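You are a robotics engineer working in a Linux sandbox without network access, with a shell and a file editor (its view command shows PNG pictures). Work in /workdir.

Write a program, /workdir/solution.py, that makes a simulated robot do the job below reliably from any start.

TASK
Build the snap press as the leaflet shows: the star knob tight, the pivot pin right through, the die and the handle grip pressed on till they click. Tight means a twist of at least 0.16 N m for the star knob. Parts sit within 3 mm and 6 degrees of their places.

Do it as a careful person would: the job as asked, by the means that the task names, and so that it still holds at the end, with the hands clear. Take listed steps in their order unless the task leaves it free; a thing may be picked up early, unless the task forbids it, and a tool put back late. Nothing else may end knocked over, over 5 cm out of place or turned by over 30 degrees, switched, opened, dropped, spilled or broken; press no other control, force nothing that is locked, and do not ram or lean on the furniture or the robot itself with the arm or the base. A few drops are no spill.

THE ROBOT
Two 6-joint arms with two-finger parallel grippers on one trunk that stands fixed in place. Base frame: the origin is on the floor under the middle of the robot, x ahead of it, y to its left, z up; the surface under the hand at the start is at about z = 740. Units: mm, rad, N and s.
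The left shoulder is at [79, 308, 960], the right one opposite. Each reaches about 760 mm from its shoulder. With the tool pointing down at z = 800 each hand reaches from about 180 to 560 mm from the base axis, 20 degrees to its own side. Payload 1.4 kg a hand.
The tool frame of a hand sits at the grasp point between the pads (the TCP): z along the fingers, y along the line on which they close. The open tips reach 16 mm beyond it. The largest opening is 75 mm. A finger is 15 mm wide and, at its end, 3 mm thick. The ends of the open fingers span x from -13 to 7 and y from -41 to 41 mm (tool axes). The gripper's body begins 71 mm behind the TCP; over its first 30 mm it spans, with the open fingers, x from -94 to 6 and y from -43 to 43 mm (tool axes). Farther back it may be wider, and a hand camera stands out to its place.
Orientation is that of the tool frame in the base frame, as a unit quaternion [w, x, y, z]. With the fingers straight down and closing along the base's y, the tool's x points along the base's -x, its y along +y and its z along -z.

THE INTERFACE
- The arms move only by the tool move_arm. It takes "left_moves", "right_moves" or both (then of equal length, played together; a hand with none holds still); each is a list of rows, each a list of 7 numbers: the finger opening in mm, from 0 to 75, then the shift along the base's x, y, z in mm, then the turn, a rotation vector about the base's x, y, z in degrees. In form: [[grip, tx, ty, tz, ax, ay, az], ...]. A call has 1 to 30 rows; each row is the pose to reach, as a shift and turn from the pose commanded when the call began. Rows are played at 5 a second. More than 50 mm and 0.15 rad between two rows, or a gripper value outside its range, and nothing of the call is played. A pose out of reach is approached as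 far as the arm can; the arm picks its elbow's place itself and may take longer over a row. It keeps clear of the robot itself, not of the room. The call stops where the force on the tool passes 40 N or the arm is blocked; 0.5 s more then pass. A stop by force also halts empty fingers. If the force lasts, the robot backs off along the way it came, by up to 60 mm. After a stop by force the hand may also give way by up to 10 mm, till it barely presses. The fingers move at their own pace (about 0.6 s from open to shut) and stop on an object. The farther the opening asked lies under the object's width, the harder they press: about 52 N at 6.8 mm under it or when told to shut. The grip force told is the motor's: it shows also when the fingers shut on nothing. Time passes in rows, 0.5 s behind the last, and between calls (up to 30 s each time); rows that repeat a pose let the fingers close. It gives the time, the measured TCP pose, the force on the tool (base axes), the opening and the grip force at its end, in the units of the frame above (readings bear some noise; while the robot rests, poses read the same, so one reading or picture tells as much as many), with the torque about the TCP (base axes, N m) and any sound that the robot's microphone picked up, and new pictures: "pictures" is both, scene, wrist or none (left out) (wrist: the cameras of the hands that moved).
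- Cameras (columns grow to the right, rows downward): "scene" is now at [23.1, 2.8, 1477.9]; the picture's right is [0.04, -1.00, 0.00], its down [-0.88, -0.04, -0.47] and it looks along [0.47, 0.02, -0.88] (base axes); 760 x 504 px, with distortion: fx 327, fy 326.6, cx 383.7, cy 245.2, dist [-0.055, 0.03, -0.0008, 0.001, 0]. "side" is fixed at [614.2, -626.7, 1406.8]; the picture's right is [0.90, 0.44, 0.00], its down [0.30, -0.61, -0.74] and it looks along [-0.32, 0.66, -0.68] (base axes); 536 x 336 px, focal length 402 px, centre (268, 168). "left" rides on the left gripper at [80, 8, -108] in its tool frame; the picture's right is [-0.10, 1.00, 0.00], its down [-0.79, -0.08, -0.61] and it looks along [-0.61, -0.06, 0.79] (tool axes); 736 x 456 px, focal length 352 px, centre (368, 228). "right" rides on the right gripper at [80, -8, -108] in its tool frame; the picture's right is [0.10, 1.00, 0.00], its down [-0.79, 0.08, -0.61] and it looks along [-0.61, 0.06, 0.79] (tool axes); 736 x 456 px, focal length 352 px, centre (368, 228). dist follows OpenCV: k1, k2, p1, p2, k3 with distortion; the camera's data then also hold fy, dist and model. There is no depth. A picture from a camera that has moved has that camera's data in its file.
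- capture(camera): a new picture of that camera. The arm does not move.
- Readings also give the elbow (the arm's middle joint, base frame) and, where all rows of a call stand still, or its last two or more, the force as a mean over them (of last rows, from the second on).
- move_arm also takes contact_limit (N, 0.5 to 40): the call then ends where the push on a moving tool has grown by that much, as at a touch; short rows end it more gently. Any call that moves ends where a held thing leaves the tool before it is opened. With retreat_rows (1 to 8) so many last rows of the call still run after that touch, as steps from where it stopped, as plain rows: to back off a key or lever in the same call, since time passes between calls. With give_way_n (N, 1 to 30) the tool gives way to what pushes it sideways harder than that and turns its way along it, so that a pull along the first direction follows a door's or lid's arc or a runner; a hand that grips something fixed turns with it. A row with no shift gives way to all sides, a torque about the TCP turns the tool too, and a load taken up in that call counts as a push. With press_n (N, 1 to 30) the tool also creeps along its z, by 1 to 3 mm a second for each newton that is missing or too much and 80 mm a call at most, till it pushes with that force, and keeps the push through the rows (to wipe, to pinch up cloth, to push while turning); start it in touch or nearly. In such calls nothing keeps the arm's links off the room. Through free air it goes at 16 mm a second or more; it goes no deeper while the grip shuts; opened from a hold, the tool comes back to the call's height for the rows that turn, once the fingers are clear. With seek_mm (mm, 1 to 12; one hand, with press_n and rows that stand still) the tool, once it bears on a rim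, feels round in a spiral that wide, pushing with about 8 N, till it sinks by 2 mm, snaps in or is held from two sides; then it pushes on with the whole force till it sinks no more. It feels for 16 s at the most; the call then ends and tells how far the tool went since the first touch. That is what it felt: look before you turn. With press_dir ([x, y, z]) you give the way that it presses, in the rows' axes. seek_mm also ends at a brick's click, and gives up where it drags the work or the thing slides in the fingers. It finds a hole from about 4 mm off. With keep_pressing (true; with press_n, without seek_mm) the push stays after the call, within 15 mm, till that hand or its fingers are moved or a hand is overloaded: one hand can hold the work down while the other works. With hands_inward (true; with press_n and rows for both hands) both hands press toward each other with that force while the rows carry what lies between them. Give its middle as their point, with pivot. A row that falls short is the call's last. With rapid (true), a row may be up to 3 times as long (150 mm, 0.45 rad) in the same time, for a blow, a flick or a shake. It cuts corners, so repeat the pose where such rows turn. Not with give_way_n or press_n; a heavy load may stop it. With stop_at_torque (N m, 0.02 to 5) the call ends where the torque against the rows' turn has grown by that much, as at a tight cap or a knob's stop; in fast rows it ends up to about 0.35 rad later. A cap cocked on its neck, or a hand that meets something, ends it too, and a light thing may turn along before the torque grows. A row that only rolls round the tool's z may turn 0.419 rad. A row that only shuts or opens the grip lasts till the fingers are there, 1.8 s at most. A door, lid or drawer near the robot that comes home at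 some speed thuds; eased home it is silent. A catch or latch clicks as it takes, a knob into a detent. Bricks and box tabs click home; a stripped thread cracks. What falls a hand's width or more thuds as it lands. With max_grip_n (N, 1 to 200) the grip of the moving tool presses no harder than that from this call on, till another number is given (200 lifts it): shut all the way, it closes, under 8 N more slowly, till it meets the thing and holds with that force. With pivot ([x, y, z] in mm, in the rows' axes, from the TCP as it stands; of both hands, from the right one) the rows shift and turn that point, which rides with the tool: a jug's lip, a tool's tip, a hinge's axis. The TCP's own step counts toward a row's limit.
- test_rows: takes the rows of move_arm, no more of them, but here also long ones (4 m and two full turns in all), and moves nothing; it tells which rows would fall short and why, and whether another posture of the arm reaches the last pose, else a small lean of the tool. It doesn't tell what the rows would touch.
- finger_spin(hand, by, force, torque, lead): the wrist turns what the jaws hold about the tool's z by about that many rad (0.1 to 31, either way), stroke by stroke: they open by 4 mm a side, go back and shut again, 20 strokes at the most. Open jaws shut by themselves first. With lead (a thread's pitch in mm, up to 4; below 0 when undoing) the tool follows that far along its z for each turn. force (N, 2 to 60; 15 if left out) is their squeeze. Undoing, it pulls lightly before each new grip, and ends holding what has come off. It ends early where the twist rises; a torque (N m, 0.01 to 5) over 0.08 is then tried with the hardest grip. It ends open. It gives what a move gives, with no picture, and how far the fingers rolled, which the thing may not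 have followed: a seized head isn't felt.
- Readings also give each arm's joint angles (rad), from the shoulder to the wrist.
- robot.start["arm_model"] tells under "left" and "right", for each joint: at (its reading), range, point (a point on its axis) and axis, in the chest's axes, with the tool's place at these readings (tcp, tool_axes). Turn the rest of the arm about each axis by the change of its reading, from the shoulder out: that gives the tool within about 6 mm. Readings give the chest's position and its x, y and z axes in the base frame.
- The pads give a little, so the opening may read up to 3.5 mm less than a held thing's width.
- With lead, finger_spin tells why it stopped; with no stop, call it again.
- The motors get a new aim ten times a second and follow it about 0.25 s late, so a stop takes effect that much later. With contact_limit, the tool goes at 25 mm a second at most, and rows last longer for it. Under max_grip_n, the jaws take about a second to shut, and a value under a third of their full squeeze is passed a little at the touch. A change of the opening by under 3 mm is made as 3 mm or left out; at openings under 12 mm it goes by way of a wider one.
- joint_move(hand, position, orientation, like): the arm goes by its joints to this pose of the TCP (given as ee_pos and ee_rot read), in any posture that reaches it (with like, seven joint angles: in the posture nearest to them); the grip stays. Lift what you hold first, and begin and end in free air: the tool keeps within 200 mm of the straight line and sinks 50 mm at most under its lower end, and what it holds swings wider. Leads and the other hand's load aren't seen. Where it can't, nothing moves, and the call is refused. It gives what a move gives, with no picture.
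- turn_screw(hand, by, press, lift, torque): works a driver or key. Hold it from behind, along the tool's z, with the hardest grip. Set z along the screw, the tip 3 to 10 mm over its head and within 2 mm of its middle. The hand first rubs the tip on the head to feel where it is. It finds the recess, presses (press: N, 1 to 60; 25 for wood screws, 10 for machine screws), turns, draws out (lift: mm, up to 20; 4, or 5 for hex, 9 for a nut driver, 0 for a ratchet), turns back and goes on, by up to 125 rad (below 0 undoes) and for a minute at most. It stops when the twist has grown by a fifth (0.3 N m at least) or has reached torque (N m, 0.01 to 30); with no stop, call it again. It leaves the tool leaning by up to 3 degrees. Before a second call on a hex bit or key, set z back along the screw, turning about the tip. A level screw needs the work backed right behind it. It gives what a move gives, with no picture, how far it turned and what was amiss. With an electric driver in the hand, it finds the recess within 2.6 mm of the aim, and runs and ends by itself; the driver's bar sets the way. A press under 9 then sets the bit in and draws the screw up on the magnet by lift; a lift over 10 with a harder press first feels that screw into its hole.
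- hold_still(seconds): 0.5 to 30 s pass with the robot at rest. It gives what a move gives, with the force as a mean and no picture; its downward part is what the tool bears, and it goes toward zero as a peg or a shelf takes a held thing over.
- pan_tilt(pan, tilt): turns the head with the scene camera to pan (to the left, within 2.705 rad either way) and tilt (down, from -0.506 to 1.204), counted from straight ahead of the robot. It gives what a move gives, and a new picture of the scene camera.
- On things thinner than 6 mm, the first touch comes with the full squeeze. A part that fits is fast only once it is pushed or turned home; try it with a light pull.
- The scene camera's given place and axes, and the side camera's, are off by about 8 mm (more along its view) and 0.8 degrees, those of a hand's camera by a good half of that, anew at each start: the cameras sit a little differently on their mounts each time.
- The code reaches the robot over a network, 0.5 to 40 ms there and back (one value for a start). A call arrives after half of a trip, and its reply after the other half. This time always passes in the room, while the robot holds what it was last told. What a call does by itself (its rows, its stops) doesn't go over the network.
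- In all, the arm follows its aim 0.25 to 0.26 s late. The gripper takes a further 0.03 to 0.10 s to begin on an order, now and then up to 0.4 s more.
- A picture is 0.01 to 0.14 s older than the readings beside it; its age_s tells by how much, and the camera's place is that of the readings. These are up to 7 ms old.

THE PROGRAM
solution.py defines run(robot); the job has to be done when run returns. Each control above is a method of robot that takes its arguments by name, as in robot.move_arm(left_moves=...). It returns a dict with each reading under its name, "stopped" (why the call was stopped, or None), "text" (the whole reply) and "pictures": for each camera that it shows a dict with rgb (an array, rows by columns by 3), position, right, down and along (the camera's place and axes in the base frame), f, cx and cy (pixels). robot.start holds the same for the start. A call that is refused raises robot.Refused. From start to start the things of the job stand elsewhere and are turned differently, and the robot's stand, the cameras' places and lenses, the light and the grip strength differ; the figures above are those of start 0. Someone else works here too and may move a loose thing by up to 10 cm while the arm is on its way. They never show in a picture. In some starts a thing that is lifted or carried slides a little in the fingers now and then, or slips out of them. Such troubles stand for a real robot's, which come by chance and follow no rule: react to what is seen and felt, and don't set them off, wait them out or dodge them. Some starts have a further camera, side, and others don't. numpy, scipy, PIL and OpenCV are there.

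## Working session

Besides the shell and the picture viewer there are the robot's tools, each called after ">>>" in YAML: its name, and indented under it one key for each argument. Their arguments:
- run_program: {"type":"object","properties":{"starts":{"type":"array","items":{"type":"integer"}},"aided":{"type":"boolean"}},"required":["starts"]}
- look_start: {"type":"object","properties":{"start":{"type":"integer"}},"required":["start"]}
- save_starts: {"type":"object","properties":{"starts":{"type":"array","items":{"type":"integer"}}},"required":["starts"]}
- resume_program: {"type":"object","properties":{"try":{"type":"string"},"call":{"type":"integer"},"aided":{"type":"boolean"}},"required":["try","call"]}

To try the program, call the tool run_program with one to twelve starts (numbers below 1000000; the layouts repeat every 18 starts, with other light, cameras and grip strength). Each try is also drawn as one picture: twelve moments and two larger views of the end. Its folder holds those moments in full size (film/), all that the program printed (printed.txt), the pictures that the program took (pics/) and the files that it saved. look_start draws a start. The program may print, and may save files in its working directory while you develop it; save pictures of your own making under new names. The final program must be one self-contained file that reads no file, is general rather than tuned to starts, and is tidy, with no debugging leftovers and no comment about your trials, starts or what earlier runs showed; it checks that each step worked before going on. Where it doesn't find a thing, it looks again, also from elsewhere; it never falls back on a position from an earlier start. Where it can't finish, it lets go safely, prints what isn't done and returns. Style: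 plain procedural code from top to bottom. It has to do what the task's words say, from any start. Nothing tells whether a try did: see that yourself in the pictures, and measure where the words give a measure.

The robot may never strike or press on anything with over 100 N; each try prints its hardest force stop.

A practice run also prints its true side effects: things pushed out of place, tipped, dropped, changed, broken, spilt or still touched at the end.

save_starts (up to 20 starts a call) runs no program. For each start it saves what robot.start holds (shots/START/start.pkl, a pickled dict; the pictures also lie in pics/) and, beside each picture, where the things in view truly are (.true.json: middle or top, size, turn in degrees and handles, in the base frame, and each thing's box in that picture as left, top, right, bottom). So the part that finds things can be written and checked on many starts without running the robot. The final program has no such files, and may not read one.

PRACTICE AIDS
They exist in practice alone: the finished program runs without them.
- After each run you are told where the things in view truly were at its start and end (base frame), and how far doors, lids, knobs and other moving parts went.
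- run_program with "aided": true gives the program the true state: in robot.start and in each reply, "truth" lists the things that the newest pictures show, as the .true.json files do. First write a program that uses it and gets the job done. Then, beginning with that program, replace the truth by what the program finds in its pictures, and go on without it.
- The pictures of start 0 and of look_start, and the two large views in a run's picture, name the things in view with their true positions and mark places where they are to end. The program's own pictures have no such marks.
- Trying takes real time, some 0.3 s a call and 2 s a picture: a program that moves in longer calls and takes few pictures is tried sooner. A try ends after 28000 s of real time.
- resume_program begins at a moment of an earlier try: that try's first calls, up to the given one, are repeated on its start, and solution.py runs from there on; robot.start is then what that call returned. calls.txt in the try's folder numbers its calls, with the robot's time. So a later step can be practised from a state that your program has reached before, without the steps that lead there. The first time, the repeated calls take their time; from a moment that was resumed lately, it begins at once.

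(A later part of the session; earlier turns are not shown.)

```bash
cd /workdir && wc -l src/*.py && cat src/f_move.py && cat src/j_grasp.py
```

```text
   138 src/a_poses.py
   214 src/b_shapes.py
   182 src/c_vision.py
   114 src/d_arm.py
   145 src/e_plan.py
   192 src/f_move.py
   127 src/g_calib.py
   214 src/h_find.py
   336 src/i_parts.py
   179 src/j_grasp.py
   127 src/k_hold.py
    73 src/k_room.py
   323 src/l_insert.py
    65 src/m_knob.py
   165 src/x_job.py
    56 src/y_debug.py
    14 src/z_run.py
  2664 total


# ------------------------------------------------------------------ moving

STIFFNESS = np.array([80, 80, 80, 10, 10, 10.])


class Setback(Exception):
    """Something did not go as planned; the step may be tried again."""


def partner_of(arm):
    return state['arms'][OTHER[arm['hand']]]


def take_readings(reply):
    """Notes where both arms are after a call, and whether something has clicked."""
    heard = ' '.join(line for line in reply.get('text', '').splitlines() if line.startswith('heard'))
    state['clicked'] = (state['clicked'] or 'snap' in heard or 'click' in heard) and 'pop' not in heard
    for hand, arm in state['arms'].items():
        read = read_joints(reply, hand)
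        arm['way'] = np.clip(arm['way'] + (read - arm.get('read', read)) / .004, -1, 1)
        arm['read'], arm['width'] = read, float(reply[hand + '_grip_width'])
        arm['force'] = state['site'][:3, :3] @ reply[hand + '_contact_force']
        arm['moment'] = state['site'][:3, :3] @ reply[hand + '_moment']
        place_arm(arm)


def place_arm(arm):
    arm['q'] = arm['read'] + joint_error(arm, arm['read'], arm['way'], arm['load'])
    arm['T'] = tool_at(arm, arm['q'])
    if arm['held']:
        state['things'][arm['held']['name']] = arm['T'] @ arm['held']['T']


def droop(arm, q):
    """How far the soft joints give under the weight of what the hand holds."""
    return (weight_torques(q, arm['load']) - weight_torques(q, NO_LOAD)) / STIFFNESS


def aim_for(arm, q):
    """What the joints have to be told, to stand truly at q."""
    return q - joint_error(arm, q - arm['model'][OFFSET], load=arm['load']) - droop(arm, q)


def rows_for(arm, aims, opening):
    start = arm['foot'] @ chain(arm['aim'])[6]
    return [np.r_[opening, T[:3, 3] - start[:3, 3], np.degrees(rotvec(T[:3, :3] @ start[:3, :3].T))].tolist()
            for T in arm['foot'] @ chain(aims)[:, 6]]


def rows_between(a, b, pace):
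    """Joint angles from a to b, near enough to each other for one row each."""
    T = chain(np.linspace(a, b, 21))[:, 6]
    moved = norm(np.diff(T[:, :3, 3], axis=0)).max() * 20
    turned = norm(rotvec(T[1:, :3, :3] @ np.swapaxes(T[:-1, :3, :3], 1, 2))).max() * 20
    return list(np.linspace(a, b, int(max(moved / pace, turned / min(.14, pace / 150))) + 2)[1:])


def play(arm, aims, other_aim=None, pace=46, **options):
    """Commands joint readings, one after the other, while the other arm may go to an aim of its own."""
    other = partner_of(arm)
    aims = [row for a, b in zip([arm['aim']] + aims, aims) for row in rows_between(a, b, pace)]
    for first in range(0, len(aims), 30):
        parts = [(arm, np.array(aims[first:first + 30]))]
        if other_aim is not None:
            parts.append((other, np.linspace(other['aim'], other_aim, len(parts[0][1]) + 1)[1:]))
        moves = {each['hand'] + '_moves': rows_for(each, part, each['opening']) for each, part in parts}
        reply = state['robot'].move_arm(**moves, **options)
        take_readings(reply)
        fell_short = reply['stopped'] or 'out of reach' in reply['text']
        for each, part in parts:
            each['aim'] = each['read'] if fell_short else part[-1]
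        trace(arm, moves, reply)  #DBG
        if arm['held'] and arm['width'] < arm['held']['width'] - 6:
            name = arm['held']['name']
            arm.update(held=None, load=NO_LOAD)
            lose(name, fall=300)
            raise Setback('the %s has slipped from the fingers' % name)
        if fell_short:
            break
    return reply


def move_to(arm, q, margin=15, **options):
    """Takes an arm through free air to the true joint angles q."""
    world = surroundings(arm['held'] and arm['held']['name'])
    path = find_path(arm, q, world, margin) or find_path(arm, q, world, margin / 2)
    if path is None:
        raise Setback('no free way for the %s arm' % arm['hand'])
    corners, aims = [arm['aim']] + [aim_for(arm, q) for q in path[1:]], []
    for a, b in zip(corners, corners[1:]):
        rows = rows_between(a, b, 30 if arm['held'] else 42)
        aims += [(a + rows[0]) / 2] + rows[:-1] + [(b + ([a] + rows)[-2]) / 2, b]
    reply = play(arm, aims + aims[-1:], **options)
    if reply['stopped']:
        raise Setback('the %s arm was stopped: %s' % (arm['hand'], reply['stopped']))
    return reply


def commanded(arm):
    """The pose that the tool has been told to take."""
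    q = arm['q']
    for _ in range(3):
        q = q + arm['aim'] - aim_for(arm, q)
    return tool_at(arm, q)


def follow(arm, poses, **options):
    """Commands the tool through poses, one row each."""
    q, room = joints_for(arm, np.array(poses))
    if room.min() < -.02:
        raise Setback('the %s arm does not reach far enough' % arm['hand'])
    return play(arm, [aim_for(arm, angles) for angles in q], **options)


def glide(arm, T, pace=10, **options):
    """Commands the tool along a straight line to pose T."""
    start = commanded(arm)
    way = gap(start, T)
    rows = int(max(norm(way[:3]) / pace, norm(way[3:]) / .1)) + 1
    return follow(arm, [start @ step(way * k / rows) for k in range(1, rows + 1)], **options)


def settle(arm, T, within=1.):
    """Makes up for what the soft joints leave between the tool and pose T; gives up where it bears on something."""
    for _ in range(5):
        miss = gap(arm['T'], T)
        if norm(miss[:3]) < within and norm(miss[3:]) < within * .01:
            return
        glide(arm, commanded(arm) @ step(.8 * miss))
        if norm(gap(arm['T'], commanded(arm))[:3]) > 13:
            note('bears', arm['hand'], six(gap(T, arm['T'])), arm['force'])  #DBG
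            glide(arm, arm['T'])
            return


def approach(arm, T, within):
    """Takes the tool straight to pose T, and makes sure that nothing has held it up."""
    if norm(gap(arm['T'], T)[:3]) > 4:
        glide(arm, commanded(arm) @ inv(arm['T']) @ T)
    settle(arm, T, within)
    if norm(gap(arm['T'], T)[:3]) > 6:
        raise Setback('something is in the way of the %s hand' % arm['hand'])


def set_opening(arm, opening, **options):
    arm['opening'] = float(opening)
    return play(arm, [arm['aim']] * 2, **options)


def attempt(action, *arguments):
    """Does a step and tells whether it worked."""
    try:
        action(*arguments)
        return True
    except (Setback, state['robot'].Refused) as setback:
        print('Setback:', setback)
        note('SETBACK', setback, keep('setback'))  #DBG
        return False


def park(arm):
    """Takes an arm out of the way; if the other arm hems it in, that one goes first."""
    def withdraw(which):
        q = np.array([.75 * SIDE[which['hand']], -.2, .25, -.25, 0, 0])
        if travel(which['q'], q) > 60:
            move_to(which, q)
    if not attempt(withdraw, arm):
        withdraw(partner_of(arm))
        withdraw(arm)


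def ready_fingers(arm, opening, **options):
    """Sets empty fingers to an opening; the arm is parked first if they would touch something where they are."""
    openings = np.linspace(arm['opening'], opening, 6)
    if opening != arm['opening'] and clearance(arm, [arm['q']] * 6, surroundings(), openings, alone=True).min() < 5:
        park(arm)
    set_opening(arm, opening, **options)


def pushing(arm, T, force, point):
    """What the joints have to be told, to push with a force at a point while the tool stands at pose T."""
    q = joints_for(arm, T)[0]
    frames = frames_at(arm, q)
    wrench = np.r_[force, np.cross(point - frames[6, :3, 3], force)] / 1000
    return aim_for(arm, q) + screws(frames).T @ wrench / STIFFNESS


def bear(arm, poses, force, point, **options):
    """Commands the tool through poses while it pushes with a force at a point."""
    return play(arm, [pushing(arm, T, force, point) for T in poses], pace=20, **options)


# ------------------------------------------------------------------ choosing grasps

# Faces to hold a part by: a frame whose y is the line of closing, the width there, and the x and z ranges.
HOLDS = {
    'die': [(np.eye(4), 22, (0, 0), (14, 21))],
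    'head': [(shift(0, 62, 0), 28, (-12, 12), (40, 80)), (rz(90), 30, (52, 72), (40, 82)), (rz(90), 38, (25, 95), (8, 24))],
    'knob': [(np.eye(4), 31, (0, 0), (12, 19))],
    'spring': [(np.eye(4), 28, (0, 0), (6, 13))],
    'ram': [(np.eye(4), 29, (0, 0), (83, 87)), (np.eye(4), 16.2, (0, 0), (62, 76))],
    'lever': [(rz(90), 11.4, (22, 54), (-2, 8)), (rx(90), 24, (0, 0), (-54, -24))] * 2
             + [(LENGTHWISE @ rz(a), 10.9, (0, 0), (82, 98)) for a in range(0, 180, 20)],
    'pin': [(np.eye(4), 15, (0, 0), (41, 48))],
    'grip': [(np.eye(4), 23, (0, 0), (4, 85)), (np.eye(4), 23, (0, 0), (85, 93))],
}
# For each part, in the order of fitting: what takes it, its place there, how far it goes in from the first touch,
# how far short of its place the fingers are to let go of it, how far short and aside it may then seem, and their push in N.
SEATS = {
    'die': dict(on='base', T=shift(0, 40, 18.3), entry=11, short=3, within=6.5, aside=4, push=4),
    'head': dict(on='base', T=shift(0, -60, 85), entry=28, short=0, within=3.5, aside=4, push=4),
    'knob': dict(on='base', T=shift(0, -60, 115), entry=15, short=7.5, within=10.5, aside=4, push=3),
    'spring': dict(on='head', T=shift(0, 100, 30), entry=4, short=0, within=2, aside=3, push=1.5),
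    'ram': dict(on='head', T=shift(0, 100, -30), entry=64, short=2, within=8, aside=5, push=6),
    'lever': dict(on='head', T=shift(0, 62, 73), entry=26, short=.5, within=3, aside=3.5, push=1),
    'pin': dict(on='head', T=shift(21.5, 62, 73) @ ry(-90), entry=36.5, short=12, within=16, aside=4, push=3),
    'grip': dict(on='lever', T=shift(0, 75.6, 0) @ LENGTHWISE, entry=44, short=0, within=25, aside=10, push=3),
}
HOLDERS = {name: [PARTS[name]['cradle']] for name in ('ram', 'pin')}      # cradles that a part may be put into
PAD = np.array([(x, 0, z) for x, z in zip(*grid(np.arange(-12, 4, 1.5), np.arange(-5, 12.6, 1.5))) if x > .7 * z - 13])
FACE = np.array([(x, 0, z) for x, z in zip(*grid(np.arange(-30, 6.1, 2), np.arange(-6, 15.1, 3))) if x > .93 * z - 28])
WIDER = 16


@functools.lru_cache(None)
def grasps_of(name):
    """Ways to hold a part: tool poses in its frame, their widths, and how sure a hold each gives."""
    part, found, mirror = [(MODELS[name], np.eye(4))], [], np.array([[[1, 1, 1]], [[1, -1, 1]]])
    n = 700 if PARTS[name]['round'] else 6000 // len(HOLDS[name])
    for frame, width, across, along in HOLDS[name]:
        G = ry(rng.uniform(0, 360, n)) @ rz(rng.choice([0, 180], n))
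        on_pad = np.c_[rng.uniform(-3, 1, n), np.zeros(n), rng.uniform(0, 11.5, n)]
        G[:, :3, 3] = np.c_[rng.uniform(*across, n), np.zeros(n), rng.uniform(*along, n)]
        G[:, :3, 3] -= (G[:, :3, :3] @ on_pad[..., None])[..., 0]
        G = rz(rng.uniform(0, 15, n) * PARTS[name]['round']) @ frame @ G
        fingers_ = ((FINGER_BALLS[:, :3] + [0, width / 2, 0]) * mirror).reshape(-1, 3)
        free = np.min([distance_to(part, placed(G @ shift(0, 0, back), fingers_), np.tile(FINGER_BALLS[:, 3], 2)).min(1)
                       for back in (2, -12, -30)], 0) > -.8
        G = G[free & (distance_to(part, placed(G, HAND_BALLS[:, :3]), HAND_BALLS[:, 3]).min(1) > 8)]
        G = G[distance_to(part, placed(G, ((FACE + [0, width / 2, 0]) * mirror).reshape(-1, 3))).min(1) > -.8]
        touch = np.all([distance_to(part, placed(G, pad)) < .3 for pad in (PAD + [0, width / 2, 0]) * mirror], 0)
        share = touch / np.maximum(touch.sum(1, keepdims=True), 1)
        centre = share @ PAD
        extent = np.sum(share * norm(PAD - centre[:, None]), 1)
        overhang = norm((placed(inv(G), np.array([LOADS[name][:3]]))[:, 0] - centre) * [1, 0, 1])
        sure = ramp(extent, 1.5, 4.5) * ramp(centre[:, 2], 12.5, 8) / (1 + overhang * LOADS[name][3] / (extent + .1) / 3)
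        found.append((G[sure > .25], np.full(np.sum(sure > .25), float(width)), sure[sure > .25]))
    return [np.concatenate(column) for column in zip(*found)]


def distrust(name, failed):
    """Makes the grasps that are like a failed one less likely to be chosen."""
    G, _, sure = grasps_of(name)
    sure *= .4 + .6 * ramp(norm(G[:, :3, 3] - failed[:3, 3]) / 12 + angle_between(G[:, :3, 2], failed[:3, 2]) / 30, .5, 1)


def turns_of(name):
    return rz(np.arange(0, 360, 15)) if PARTS[name]['round'] else np.eye(4)[None]


def seat_of(name):
    return state['things'][SEATS[name]['on']] @ SEATS[name]['T']


def seat_for(name, T):
    """A part's seat; for a round part, turned about its axis as the part at pose T is."""
    seat = seat_of(name)
    M = inv(seat) @ T
    return seat @ spin(2, math.atan2(M[1, 0] - M[0, 1], M[0, 0] + M[1, 1]) * PARTS[name]['round'])


def miss_of(name):
    """How a part stands off its seat."""
    return gap(seat_for(name, state['things'][name]), state['things'][name])


def way_in(name):
    """Poses that a part passes on its way into its seat."""
    return [seat_of(name) @ shift(0, 0, height) for height in (SEATS[name]['short'], SEATS[name]['entry'] + 30)]


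def way_up(T):
    return [T, shift(0, 0, 60) @ T]


def way_out(name):
    """Poses that a part passes when it is taken: straight up, or out along its seat's axis if it sits there."""
    T, miss = state['things'][name], miss_of(name)
    if norm(miss[:2]) < 7 and abs(miss[2]) < SEATS[name]['entry'] + 5 and norm(miss[3:]) < .3:
        return [T, T @ shift(0, 0, SEATS[name]['entry'] + 25 - miss[2])]
    return [T, shift(0, 0, 50) @ T]


def ease(arm, name, way, G, widths, graze=0):
    """How easily each grasp lets an arm take a part along a way and let go of it at that way's first pose.

    Gives a figure from 0 to 1 for each grasp, and the tool's pose at the best turn of a round part.
    As a last resort the hand may brush against things by up to graze mm.
    """
    T = turns_of(name)[:, None] @ G
    tools = np.array([P @ T for P in way] + [way[0] @ T @ shift(0, 0, -back) for back in (0, 15, 45)])
    opened = np.r_[np.zeros(len(way)), [WIDER] * 3][:, None]
    q, room = joints_for(arm, tools)
    room = room.min(0) * (np.ptp(q, axis=0).max(-1) < 1.8)
    lowest = placed(tools[0], HAND_BALLS[-1:, :3])[..., 0, 2] - HAND_BALLS[-1, 3]
    score = (room > .04) * (.25 + .75 * ramp(room, .04, .35)) * (lowest > TABLE_Z) * (tools[0, ..., 2, 2] < .2)
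    world, (turns, grasps) = surroundings(name), np.nonzero(score)
    for first in range(0, len(turns), 300):
        i, j = turns[first:first + 300], grasps[first:first + 300]
        gaps = clearance(arm, q[:, i, j].reshape(-1, 6), world, widths[j] + opened, alone=True).reshape(len(tools), -1).min(0)
        score[i, j] *= ramp(gaps, -graze, 2) ** (1 + graze / 2) * (.5 + .5 * ramp(gaps, 2, 4))
    return score.max(0), tools[0, score.argmax(0), np.arange(len(G))]


def overhanging(count):
    """Random poses of the lever with its shaft beyond the board's edge, where tilted fingers can roll it over."""
    near = [shift(BOARD[0], y, 0) @ rz(90) for y in range(-260, 261, 40)]
    ends = [shift(x, BOARD[k], 0) @ rz(180 * (k == 2)) for x in range(-140, 41, 15) for k in (2, 3)]
    return rng.choice(near + ends, count) @ rz(rng.uniform(-25, 25, count)) @ shift(0, -81, 0) @ rng.choice(PARTS['lever']['rests'], count)


def spare_places(name, count, away_from=None):
    """Random poses in which a part can be put down on a free part of the board."""
    rests = [rest for rest in PARTS[name]['rests'] if name not in POINTED or rest[2, 2] < .9]
    T = rz(rng.uniform(0, 360, 40 * count)) @ np.array(rests)[rng.integers(0, len(rests), 40 * count)]
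    T = T @ pose(None, -MODELS[name]['middle'])
    T[:, :2, 3] += rng.uniform((-175, -300), (60, 300), (len(T), 2))
    free = off_board(placed(T, MODELS[name]['skin']) * 1.08).max(1) == 0
    if name == 'lever':
        T[::3], free[::3] = overhanging(len(T[::3])), True
    T[:, 2, 3] -= placed(T, MODELS[name]['V'])[..., 2].min(1)
    skin = placed(T, MODELS[name]['skin'])
    free &= distance_to([(MODELS[other], P) for other, P in state['things'].items() if other != name], skin).min(1) > 25
    places = list(T[free]) if away_from is None else list(T[free & (norm(skin - away_from).min(1) > 150)])
    return places[:count] + HOLDERS.get(name, [])


def plan_carry(name, away_from=None):
    """The next carry that brings a part nearer its seat, or away from a point: the arm, the grasp, the tool's pose
    at the part, and where to put it down for another grasp (None where it goes straight to its seat)."""
    G, widths, sure = grasps_of(name)
    arms = list(state['arms'].values())

    def options(way, among=np.ones((2, len(G)), bool), graze=0):
        score, tools = np.zeros(among.shape), np.zeros(among.shape + (4, 4))
        for k, arm in enumerate(arms):
            if among[k].any():
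                score[k, among[k]], tools[k, among[k]] = ease(arm, name, way, G[among[k]], widths[among[k]], graze)
        return score, tools
    (start, tools), goal = options(way_out(name), graze=3), options(way_in(name))[0]
    routes = [(start * goal * sure * (away_from is None), None)]
    if routes[0][0].max() < .12:
        wanted = np.zeros(start.shape, bool)
        for score in (start, goal):
            wanted.flat[np.argsort(-score * sure * rng.uniform(.5, 1, score.shape), None)[:len(G) // 4]] = True
        places = spare_places(name, 25 if PARTS[name]['round'] else 120, away_from)
        there = np.array([options(way_up(T), wanted & (start + goal > 0))[0] for T in places])
        onward = (there * goal * sure).max((1, 2))
        if not (there * start).max((1, 2)) @ onward:
            there = np.array([options(way_up(T))[0] for T in places])
            onward = np.array([np.max(np.minimum((mine * there * sure).max((1, 2)), onward)) for mine in there]) / 10
        routes += [(np.minimum(start * mine * sure, further) / 3 + .01 * start * mine * sure * further, T)
                   for mine, further, T in zip(there, onward, places)]
    score, place = max(routes, key=lambda route: route[0].max())
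    k, j = np.unravel_index(score.argmax(), score.shape)
    note('plan', name, arms[k]['hand'], 'direct' if place is None else place[:3, 3], 'score', score[k, j], 'start', start[k, j], 'goal', goal[k, j], 'sure', sure[j], 'w', widths[j], 'lean', angle_between(-UP, tools[k, j, :3, 2]), 'best', start.max(1), goal.max(1))  #DBG
    if not score[k, j]:
        raise Setback('no way to hold the ' + name)
    return arms[k], G[j], widths[j], tools[k, j], place
```

```bash
cd /workdir && cat src/e_plan.py src/i_parts.py
```

```text
# ------------------------------------------------------------------ keeping clear

def block(x0, x1, y0, y1, z0, z1):
    return build(solid(slab(x0, x1, y0, y1, z0, z1), 'none'))


def finger_balls():
    """Balls that fill the finger on the +y side, for a closed hand."""
    balls = []
    for z in (13.2, 8, 2, -5, -13, -23, -35, -48, -70):
        front, back, outer = (np.interp(-z, -FINGER[:, 0], FINGER[:, k]) for k in (1, 2, 3))
        r = max(outer / 2, 1.6)
        count = min(4, int((front - back) / 7) + 2)
        balls += [(x, r, z, r) for x in np.linspace(back + r, front + 1 - r, count)]
    return np.array(balls)


FINGER_BALLS = finger_balls()
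HAND_BALLS = np.array([(x, y, -80, 17) for x in (-81, -56, -31, -7) for y in (-34, -11, 11, 34)]
                      + [(-44, 0, z, 34) for z in (-110, -135, -160)] + [(-85, 0, -105, 22)]
                      + [(x, 0, -128, 11) for x in (0, 20, 40, 60)] + [(87, 0, -118, 26)], float)
LINK_BALLS = {3: [(0, 0, 0, 46), (0, 0, -74, 40), (62, 0, -70, 44)],
              2: [(x, 0, 60, 46) for x in (0, 60, 120, 180)],
              1: [(0, 0, z, 50) for z in (264, 210, 140, 70, 0)]}
STAND = block(-300, 100, -300, 300, -130, -65)
POLE = block(-90, 30, -50, 50, 890, 1600)
FAR = 40.


def balls_at(arm, q, opening, held=None):
    """Centres and radii of the balls that stand for an arm, for rows of joint angles (and of openings)."""
    frames = frames_at(arm, np.atleast_2d(q))
    groups = [(6, FINGER_BALLS), (6, FINGER_BALLS * [1, -1, 1, 1]), (6, HAND_BALLS)]
    if held:
        skin = apply(held['T'], MODELS[held['name']]['skin'])
        groups.append((6, np.c_[skin, np.zeros(len(skin))]))
    groups += [(link, np.array(balls, float)) for link, balls in LINK_BALLS.items()]
    centres = [placed(frames[:, link], balls[:, :3]) for link, balls in groups]
    apart = frames[:, None, 6, :3, 1] * np.reshape(opening, (-1, 1, 1)) / 2
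    centres[:2] = centres[0] + apart, centres[1] - apart
    return np.concatenate(centres, 1), np.concatenate([balls[:, 3] for _, balls in groups])


def distance_to(world, points, radii=0.):
    """How far balls are from the nearest solid of the world, up to FAR."""
    flat, radii = points.reshape(-1, 3), np.broadcast_to(radii, points.shape[:-1]).ravel()
    best, reach = np.full(len(flat), FAR), radii + FAR
    for model, T in world:
        corners = apply(T, model['V'])
        low, high = corners.min(0), corners.max(0)
        near = np.nonzero(flat[:, 2] < high[2] + reach)[0]
        for k in (1, 0):
            near = near[np.abs(flat[near, k] - (low[k] + high[k]) / 2) < (high[k] - low[k]) / 2 + reach[near]]
        local = apply(inv(T), flat[near])
        for solid_ in model['solids']:
            corner = solid_['corner']
            x, y, z = (np.abs(local - solid_['middle'])[:, solid_['order']] - solid_['half'] + [corner, corner, 0]).T
            side = np.hypot(np.maximum(x, 0), np.maximum(y, 0)) + np.minimum(np.maximum(x, y), 0) - corner
            away = np.hypot(np.maximum(side, 0), np.maximum(z, 0)) + np.minimum(np.maximum(side, z), 0)
            best[near] = np.minimum(best[near], away - radii[near])
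    return best.reshape(points.shape[:-1])


def surroundings(*without):
    """Everything that an arm must not touch, as models with their poses; a lost part counts where it was last seen."""
    things = [(MODELS[name], T) for name, T in {**state['last_seen'], **state['things']}.items() if name not in without]
    robot = [(STAND, foot(arm)) for arm in state['arms'].values()] + [(POLE, state['site'])]
    return things + robot + list(state['fixtures'].values())


def clearance(arm, q, world, opening=None, held=None, alone=False, beside=None):
    """The least gap between an arm and the world, itself and (unless alone) the other arm."""
    centres, radii = balls_at(arm, q, arm['opening'] if opening is None else opening, held)
    least = distance_to(world, centres[:, :-3], radii[:-3]).min(1)
    hand = np.nonzero(radii > 10)[0][:-sum(map(len, LINK_BALLS.values()))]
    pairs = [(hand, centres[:, -3:], radii[-3:] - 15)]
    if not alone:
        other = partner_of(arm)
        theirs, sizes = balls_at(other, other['q'] if beside is None else beside, other['width'])
        near = (sizes > 4) & (norm(theirs[0, :, None] - centres[:, -11]).min(1) < 400)
        pairs.append((np.nonzero(radii > 4)[0], theirs[:, near], sizes[near] + 15))
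    for mine, theirs, sizes in pairs:
        if len(sizes):
            a = centres[:, mine]
            square = np.sum(a * a, -1)[..., None] + np.sum(theirs ** 2, -1)[:, None] - 2 * a @ np.swapaxes(theirs, 1, 2)
            least = np.minimum(least, (np.sqrt(np.maximum(square, 0)) - radii[mine, None] - sizes).min((1, 2)))
    return least


LEVERAGE = np.array([600, 600, 450, 260, 190, 130])


def travel(a, b):
    """About how far any point of an arm goes between two sets of joint angles."""
    return norm((a - b) * LEVERAGE)


def find_path(arm, goal, world, margin):
    """Joint angles that lead clear of everything from where the arm is to goal, or None."""
    ends = np.array([arm['q'], goal])
    centres, radii = balls_at(arm, ends, arm['opening'], arm['held'])
    touched = [distance_to([item], centres[:, :-3], radii[:-3]).min() < 1 for item in world]
    groups = [[item for item, t in zip(world, touched) if not t]] + [[item] for item, t in zip(world, touched) if t]

    def gaps(q):
        """The gaps to the world: first to most of it, then to each thing that is touched at an end of the way."""
        return np.array([clearance(arm, q, group, held=arm['held'], alone=k > 0) for k, group in enumerate(groups)])
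    end_gaps = gaps(ends).T[..., None]

    def free(a, b):
        q = np.linspace(a, b, int(travel(a, b) / 12) + 2)
        wanted = np.min([g - 1.5 + .12 * travel(q, e) for e, g in zip(ends, end_gaps)], 0)
        return np.all(gaps(q) >= np.minimum(wanted, margin))
    if free(*ends):
        return list(ends)
    nodes = [ends]
    for T in tool_at(arm, ends):
        inward = unit((foot(arm)[:3, 3] - T[:3, 3]) * [1, 1, 0])
        q, room = joints_for(arm, np.array([pose(None, UP * up + inward * back) @ T for up, back in
                                            zip(*grid([30, 70, 120, 180, 240], [0, 40, 100]))]))
        nodes.append(q[room > .02])
    nodes.append(np.linspace(*ends, 7)[rng.integers(0, 7, 90)] + rng.normal(0, .3, (90, 6)) - [0, .25, 0, 0, 0, 0])
    nodes.append(np.linspace(*ends, 3)[rng.integers(0, 3, 20)] * [1, 0, 0, 0, 0, 1] + [0, -.1, -.1, -.3, 0, 0])
    extra = np.vstack(nodes[1:])
    extra = extra[joint_room(extra - arm['model'][OFFSET]) > .03]
    nodes = np.vstack([ends, extra[gaps(extra).min(0) > margin]])
    length = travel(nodes[:, None], nodes) + 60
    tried = set()
    for _ in range(150):
        cost, before = dijkstra(length, indices=0, return_predecessors=True)
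        if cost[1] > 1e5:
            break
        route = [1]
        while route[0]:
            route.insert(0, before[route[0]])
        for a, b in zip(route, route[1:]):
            if (a, b) not in tried and not free(nodes[a], nodes[b]):
                length[a, b] = length[b, a] = 1e6
                break
            tried.add((a, b))
        else:
            return list(nodes[route])
    return None


# ------------------------------------------------------------------ finding the parts

NOTHING = dict(T=np.eye(4), worth=0)


def cover(view, items, grow=0):
    """The pixels that models cover; their poses are given in the camera's frame."""
    mask = np.zeros(view['rgb'].shape[:2], np.uint8)
    for model, T in items:
        for solid_ in model['solids']:
            X = apply(T, solid_['V'])
            front, back = X[X[:, 2] > 20], X[X[:, 2] <= 20]
            if len(front):
                t = (20 - back[:, None, 2:]) / (front[:, 2:] - back[:, None, 2:])
                X = np.vstack([front, (back[:, None] * (1 - t) + front * t).reshape(-1, 3)])
                cv2.fillConvexPoly(mask, cv2.convexHull((project(view, X) * 4).astype(np.int32)), 1, shift=2)
    return cv2.dilate(mask, np.ones((2 * grow + 1,) * 2, np.uint8)) > 0


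def other_arm_in(picture):
    """The pixels that the other arm covers."""
    view = picture['view']
    mask = np.zeros(view['rgb'].shape[:2], np.uint8)
    for centres, radii in view['arms']:
        X = apply(picture['look'], centres[0])
        for point, radius in zip(X[X[:, 2] > 50], radii[X[:, 2] > 50]):
            size = (radius + 4) * view['f'] * norm(point) / point[2] ** 2
            cv2.circle(mask, project(view, point).astype(int).tolist(), int(size), 1, -1)
    return mask > 0


def contrast_map(picture):
    """How each pixel differs from the board or table round it: at all, and in brightness."""
    view, look = picture['view'], picture['look']
    if 'contrast' not in view:
        image = smoothed(view) + 8
        known = cover(view, picture['others'], 2)
        top, rim = [cover(view, [(block(*BOARD, z, 0), look)]) for z in (-.1, TABLE_Z)]
        grey, colour = np.full(known.shape, 9, np.float32), np.full(known.shape, 9, np.float32)
        for ground in (top, ~rim):
            # Black and white squares in place of what is not ground leave the median as it is.
            checks = (np.indices(known[1::3, 1::3].shape).sum(0) % 2 * 255).astype(np.uint8)
            small = np.where((ground & ~known)[1::3, 1::3, None], np.minimum(image[1::3, 1::3], 255), checks[..., None])
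            usual = cv2.resize(cv2.medianBlur(small.astype(np.uint8), 33), known.shape[::-1]).astype(np.float32)
            change = np.log(np.minimum(image, 255) / np.maximum(usual, 8))
            level = change.mean(2)
            tint = np.sqrt(np.mean((change - level[..., None]) ** 2, 2))
            near = cv2.dilate(ground.astype(np.uint8), np.ones((5, 5), np.uint8)).astype(bool) | (rim & ~top)
            better = near & (np.hypot(level, 5 * tint) < np.hypot(grey, 5 * colour))
            grey[better], colour[better] = level[better], tint[better]
        view['contrast'] = np.array([ramp(np.hypot(grey, 5 * colour), .15, .45), ramp(grey, .1, -.4)], np.float16)
    return view['contrast']


def cue_map(picture, paint):
    """How much each pixel looks like a part of this paint."""
    view = picture['view']
    if ('cue', paint) not in view:
        cue = paint_score(smoothed(view), paint)
        if paint not in ('green', 'red'):
            contrast, dark = contrast_map(picture)
            cue = cue * contrast * (.4 + .6 * dark if paint == 'black' else 1)
        view['cue', paint] = (cv2.morphologyEx(cue, cv2.MORPH_CLOSE, np.ones((5, 5), np.uint8)) * 255).astype(np.uint8)
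    return view['cue', paint]


def cue_at(pictures, paint, points):
    """How much the pictures agree that there is something of this paint at each point."""
    total, weight = np.zeros(len(points)), np.full(len(points), .4)
    for picture in pictures:
        view = picture['view']
        if 'hidden' not in picture:
            picture['hidden'] = cover(view, picture['others'], 1) | other_arm_in(picture)
        X = apply(picture['look'], points)
        shown = np.nonzero(in_picture(view, X))[0]
        column, row = project(view, X[shown]).round().astype(int).T
        worth = ~picture['hidden'][row, column] * np.minimum(400 / X[shown, 2], 1) ** 2
        total[shown] += worth * cue_map(picture, paint)[row, column] / 255
        weight[shown] += worth
    return total / weight


def within(points, bounds):
    return np.all((points[..., :2] > bounds[::2]) & (points[..., :2] < bounds[1::2]), -1)


def ground_under(points):
    on_plate = within(apply(inv(state['things']['base']), points), PLATE)
    return np.select([on_plate, within(points, BOARD)], [PLATE_Z, 0.], TABLE_Z)


def off_board(points):
    return norm(points[..., :2] - np.clip(points[..., :2], BOARD[::2], BOARD[1::2]))


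def likely_spots(name, pictures, most):
    """Places on the table where the pictures show something with a part's paint."""
    x, y = np.arange(-280, 340, 4.), np.arange(-540, 541, 4.)
    cells, spots = np.array(grid(x, y, [0.])).T, []
    for height in (13, 84) if name == 'ram' else (13,):
        cells[:, 2] = ground_under(cells) + height
        cue = cue_at(pictures, PARTS[name]['paint'], cells) * (distance_to(surroundings(name), cells) > 4)
        cue = cv2.GaussianBlur(cue.reshape(len(x), len(y)) ** 2, (0, 0), 1.5)
        spots += [cells[row * len(y) + column] * [1, 1, 0] for row, column in peaks(cue, 11, most)]
    return [spot + UP * (PLATE_Z - TABLE_Z / 2) * (ground_under(spot) > 0) for spot in spots]


@functools.lru_cache(None)
def probes(name):
    """Points inside a part, and points just outside it."""
    V = MODELS[name]['V']
    points = np.random.default_rng(0).uniform(V.min(0) - 10, V.max(0) + 10, (6000, 3))
    away = distance_to([(MODELS[name], np.eye(4))], points)
    return points[away < -1][:60], points[(away > 5) & (away < 9)][:60]


def likely_poses(name, pictures, spot):
    """For each way in which a part can rest, the poses near a spot that best fill what shows there."""
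    model, (inside, outside) = MODELS[name], probes(name)
    radius = norm(model['V'] - model['middle']).max()
    reach, size = int(radius * .6 / 4) + 2, int(radius * 1.6 / 4) + 7
    across, heights = np.arange(-size, size + 1) * 4., np.arange(-16, 2 * radius + 12, 4.)
    voxels = np.array(grid(spot[0] + across, spot[1] + across, spot[2] + heights)).T
    volume = (cue_at(pictures, PARTS[name]['paint'], voxels) ** 2).astype(np.float32)
    strides = np.array([len(across) * len(heights), len(heights), 1])
    offsets = square(reach, 1).astype(int)
    leans = np.array([np.eye(4), rx(22), rx(-22), ry(22), ry(-22)])
    guesses = []
    for rest in PARTS[name]['rests']:
        yaws = [0] if PARTS[name]['round'] and abs(rest[2, 2]) > .99 else np.arange(0, 360, 10)
        T = (leans[:, None] @ rz(yaws) @ rest @ pose(None, -model['middle'])).reshape(-1, 4, 4)
        T[:, 2, 3] -= (model['V'] @ T[:, 2, :3].T + T[:, 2, 3]).min(0) - TABLE_Z / 2
        score = np.repeat([1, .93, .93, .93, .93], len(yaws))[:, None]
        filled = []
        for points in (inside, outside):
            cell = (placed(T, points) - [across[0], across[0], -16]) / 4
            filled.append(sum(volume[index[:, None] + offsets @ strides] for index in (cell.round().astype(int) @ strides).T))
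        score = score * (filled[0] - .6 * filled[1]) / len(inside)
        for rows in (len(yaws), len(T), len(T)):
            k, j = np.unravel_index(score[:rows].argmax(), score.shape)
            guesses.append((score[k, j], pose(None, spot + 4 * offsets[j]) @ T[k]))
            score[np.einsum('nij,ij->n', T[:, :3, :3], T[k, :3, :3]) > 2.9] = -1
    return guesses


def best_pictures(pictures, point, most):
    """The pictures that show a point best, from differing sides."""
    worth, sides = [], []
    for picture in pictures:
        X = apply(picture['look'], point + np.vstack([np.eye(3), -np.eye(3)]) * 12)
        X = X[in_picture(picture['view'], X)]
        eye = inv(picture['look'])[:3, 3]
        clear = np.ones(len(X), bool)
        for model, T in picture['others']:
            for solid_ in model['solids']:
                clear &= ray_entry(solid_, inv(T)[:3, 3], X @ T[:3, :3]) > .93
        worth.append(clear.sum() / norm(eye - point))
        sides.append(unit(eye - point))
    worth, chosen = np.array(worth), []
    worth *= worth > .55 * np.sort(worth)[-3:].min(initial=np.inf)
    while len(chosen) < most and worth.max(initial=0) > 0:
        k = worth.argmax()
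        chosen.append(pictures[k])
        worth *= .5 + .5 * ramp(angle_between(sides, sides[k]), 0, 40)
        worth[k] = 0
    return chosen


def upright_doubt(name, T, mm, degrees):
    """A covariance for a part's pose, from deviations of its middle along the work frame's axes."""
    carry = adjoint(inv(T) @ pose(None, middle_of(name, T)))
    return carry @ spread(mm, degrees) @ carry.T


def middle_of(name, T):
    return apply(T, MODELS[name]['middle'])


def heights_over_ground(name, T):
    """How far a part is above the board or the base on it, and above the table."""
    points = apply(T, np.vstack([MODELS[name]['V'], MODELS[name]['skin']]))
    ground = ground_under(points)
    return [(points[:, 2] - ground)[over].min(initial=np.inf) for over in (ground >= 0, ground < 0)]


def rests_near(name, T):
    """Poses near T in which a part lies flat or leans on the board's edge, each with its doubt in degrees."""
    ups, middle = np.array([rest[2, :3] for rest in PARTS[name]['rests']]), middle_of(name, T)
    if PARTS[name]['round']:
        ups[:, :2] = unit(T[2, :2]) * norm(ups[:, :2])[:, None]
    up = ups[angle_between(T[2, :3], ups).argmin()]
    flat = about(middle, swing(T[:3, :3] @ up, UP)) @ T
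    poses = [(flat, apply(flat, MODELS[name]['V'])[:, 2].min() - ground_under(apply(flat, LOADS[name][:3])), .4)]
    edge = np.abs(middle[[0, 0, 1, 1]] - BOARD).argmin()
    for angle in np.arange(1, 40):
        leaning = about(middle, [ry(-angle), ry(angle), rx(angle), rx(-angle)][edge]) @ flat
        on_board, on_table = heights_over_ground(name, leaning)
        if on_table <= on_board:
            if on_board - on_table < 2:
                poses.append((leaning, on_table, 2.))
            break
    return [(shift(0, 0, -height) @ P, degrees) for P, height, degrees in poses if abs(height) < 6]


def fit_resting(name, T, pictures, rounds=NEAR):
    """Fits a part that lies about, making use of the ways in which it can rest."""
    def judged(found, likely):
        T = found['T']
        cradled = 'cradle' in PARTS[name] and norm((T - PARTS[name]['cradle'])[:3, 3]) < 6
        sunk = 0 if cradled else -distance_to(surroundings(name), apply(T, probes(name)[0])).min()
        likely *= ramp(min(heights_over_ground(name, T)), 25, 9) * ramp(sunk, 6, 2) * ramp(found['count'], 0, 80)
        likely *= .7 + .3 * ramp(off_board(middle_of(name, T)), 230, 130)
        return dict(found, worth=found['score'] * likely)
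    free = fit(MODELS[name], T, upright_doubt(name, T, (8, 8, 4), (8, 8, 10)), pictures, rounds)
    fits = [judged(free, .6 if name == 'spring' else .85)]
    for T, degrees in rests_near(name, free['T']) + rests_near(name, T) * (name == 'spring'):
        doubt = upright_doubt(name, T, (5, 5, .4 + degrees / 4), (degrees, degrees, 10))
        fits.append(judged(fit(MODELS[name], T, doubt, pictures, NEAR[1:]), 1))
    return max(fits, key=lambda found: found['worth'])


def other_rests(name, T, pictures):
    """Of all ways in which a part can rest where it seems to be, the few that best suit the pictures."""
    model, guesses = MODELS[name], []
    offsets = np.array(grid(*[np.arange(-6, 7, 1.5)] * 2, np.arange(-3, 4, 1.5))).T
    for rest in PARTS[name]['rests']:
        for turn in rz([0] if abs(rest[2, 2]) > .99 else np.arange(0, 360, 15)):
            P = pose(None, middle_of(name, T)) @ turn @ rest @ pose(None, -model['middle'])
            score = match(model, P, pictures, offsets)
            guesses.append((score.max(), pose(None, offsets[score.argmax()]) @ P))
    return [P for _, P in sorted(guesses, key=lambda guess: -guess[0])[:6]]


def search(name, views):
    """Finds a part in some views, in its cradle or lying about; gives the best fit, with its worth."""
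    pictures, cradled = [world_shot(view, name) for view in views], NOTHING
    if 'cradle' in PARTS[name]:
        T = PARTS[name]['cradle']
        found = fit(MODELS[name], T, upright_doubt(name, T, (2, 2, .7), 1.5), best_pictures(pictures, middle_of(name, T), 8))
        note('  cradle', name, found['score'])  #DBG
        cradled = dict(found, worth=1.3 * found['score'] * ramp(found['count'], 0, 50))
    return cradled if cradled['worth'] > .6 else max(cradled, search_table(name, pictures), key=lambda each: each['worth'])


def search_table(name, pictures):
    """Finds a part that lies about."""
    model = MODELS[name]
    guesses, offsets = [], np.array(grid(*[np.arange(-14, 15, 2)] * 2, [-4.5, 0, 4.5])).T
    twin = about((0, 55, 0), rz(180)) if name == 'head' else about(model['middle'], rx(180))
    for spot in likely_spots(name, pictures, 8):
        poses = likely_poses(name, pictures, spot)
        best = max(poses, key=lambda guess: guess[0])
        chosen = best_pictures(pictures, middle_of(name, best[1]), 6)
        for filled, T in poses:
            for turned in [T, T @ twin] * bool(filled > .5 * best[0] > 0):
                score = match(model, turned, chosen, offsets)
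                guesses.append((score.max() * filled ** .5, pose(None, offsets[score.argmax()]) @ turned, chosen))
    guesses.sort(key=lambda guess: -guess[0])
    fits, tried = [], []
    for score, T, chosen in guesses:
        crowd = [P for P in tried if norm(middle_of(name, P) - middle_of(name, T)) < 30]
        known = any(angle_between(P[:3, 2], T[:3, 2]) < 5 and angle_between(P[:3, 0], T[:3, 0]) < 5 for P in crowd)
        if len(tried) < 12 and len(crowd) < 6 and not known and score > .55 * guesses[0][0]:
            tried.append(T)
            fits.append(fit_resting(name, T, chosen, WIDE[1:]))
    for f in fits: note('  try', name, middle_of(name, f['T']), f['score'], f['worth'], f['count'], angle_between(UP, f['T'][:3, 2]))  #DBG
    if not fits:
        return NOTHING
    T = max(fits, key=lambda found: found['worth'] * found['count'] ** .2)['T']
    chosen = best_pictures(pictures, middle_of(name, T), 10)
    fits = [fit_resting(name, P, chosen) for P in [T] + (other_rests(name, T, chosen[:6]) if name in SQUAT else [])]
    return max(fits, key=lambda found: found['worth'] * found['count'] ** .2)


def lose(name, fall=0):
    state['last_seen'][name] = shift(0, 0, -fall) @ state['things'].pop(name)


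def look_round(need, count):
    """Views of the table's cells from the hands that are near them, kept high over whatever lies there."""
    for arm in state['arms'].values():
        park(arm)
    state['fixtures']['unseen'] = block(-300, 2000, -2000, 2000, 0, 100), np.eye(4)
    try:
        aside = np.average(CELLS[:, 1], weights=need)
        return [view for hand, arm in state['arms'].items() if aside * SIDE[hand] > -120 for view in sweep(arm, need, count)]
    finally:
        del state['fixtures']['unseen']


def search_seat(name, views):
    """Finds a part that has been left in or at its seat; gives the best fit, with its worth."""
    model, seat = MODELS[name], seat_of(name)
    pictures = best_pictures([world_shot(view, name) for view in views], middle_of(name, seat), 6)
    offsets = np.array(grid(*[np.arange(-12, 13, 2)] * 2, np.arange(0, SEATS[name]['entry'] + 1, 2))).T @ seat[:3, :3].T
    score = match(model, seat, pictures, offsets)
    tries = [fit(model, T, upright_doubt(name, T, 3, 4), pictures) for T in (seat, pose(None, offsets[score.argmax()]) @ seat)]
    found = max(tries, key=merit)
    note('  at seat', name, found['score'], found['count'], six(gap(seat, found['T'])))  #DBG
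    return dict(found, worth=found['score'] * ramp(found['count'], 0, 60))


def find_again(name):
    """Looks for a part round the place where it was last seen, and then all over the table."""
    last = middle_of(name, state['last_seen'].get(name, PARTS[name].get('cradle', np.eye(4))))
    away, views = norm((CELLS - last)[:, :2]), []
    by_seat = SEATS[name]['on'] in state['things'] and norm((last - middle_of(name, seat_of(name)))[:2]) < 90
    for reach, count, enough in ((110, 5, .5), (220, 7, .42), (600, 10, .3)):
        views += look_round(1 / (1 + (away / reach) ** 4), count)
        found = search(name, views)
        if by_seat:
            found = max(found, search_seat(name, views), key=lambda each: each['worth'])
        note('again', name, keep('again', views), found and found['worth'], found and middle_of(name, found['T']))  #DBG
        if found['worth'] > enough:
            state['things'][name] = found['T']
            state['last_seen'].pop(name, None)
            return
    raise Setback('the %s was not found' % name)


def find_leaflet(views):
    """Finds the leaflet that stands behind the board, so that the arms keep off it."""
    model, offsets = MODELS['leaflet'], square(60, 5)
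    pictures, guesses = [world_shot(view, 'leaflet') for view in views], []
    for x, y, yaw in zip(*grid([170, 290], np.arange(-240, 241, 120), np.arange(-40, 41, 4))):
        T = shift(x, y, TABLE_Z) @ rz(yaw) @ ry(30)
        score = match(model, T, pictures[:1], offsets)
        guesses.append((score.max(), pose(None, offsets[score.argmax()]) @ T))
    guesses.sort(key=lambda guess: -guess[0])
    tries = [fit(model, T, upright_doubt('leaflet', T, (15, 15, 1), (.2, .2, 4)), pictures, WIDE) for _, T in guesses[:5]]
    found = max(tries, key=merit)
    note('leaflet', np.array([g[0] for g in guesses[:5]]), np.array([t['score'] for t in tries]), found['T'][:3, 3], bearing_of(found['T']))  #DBG
    return found['T'] if found['score'] > .2 else None
def bearing_of(T): return np.degrees(np.arctan2(T[1, 0], T[0, 0]))  #DBG
```

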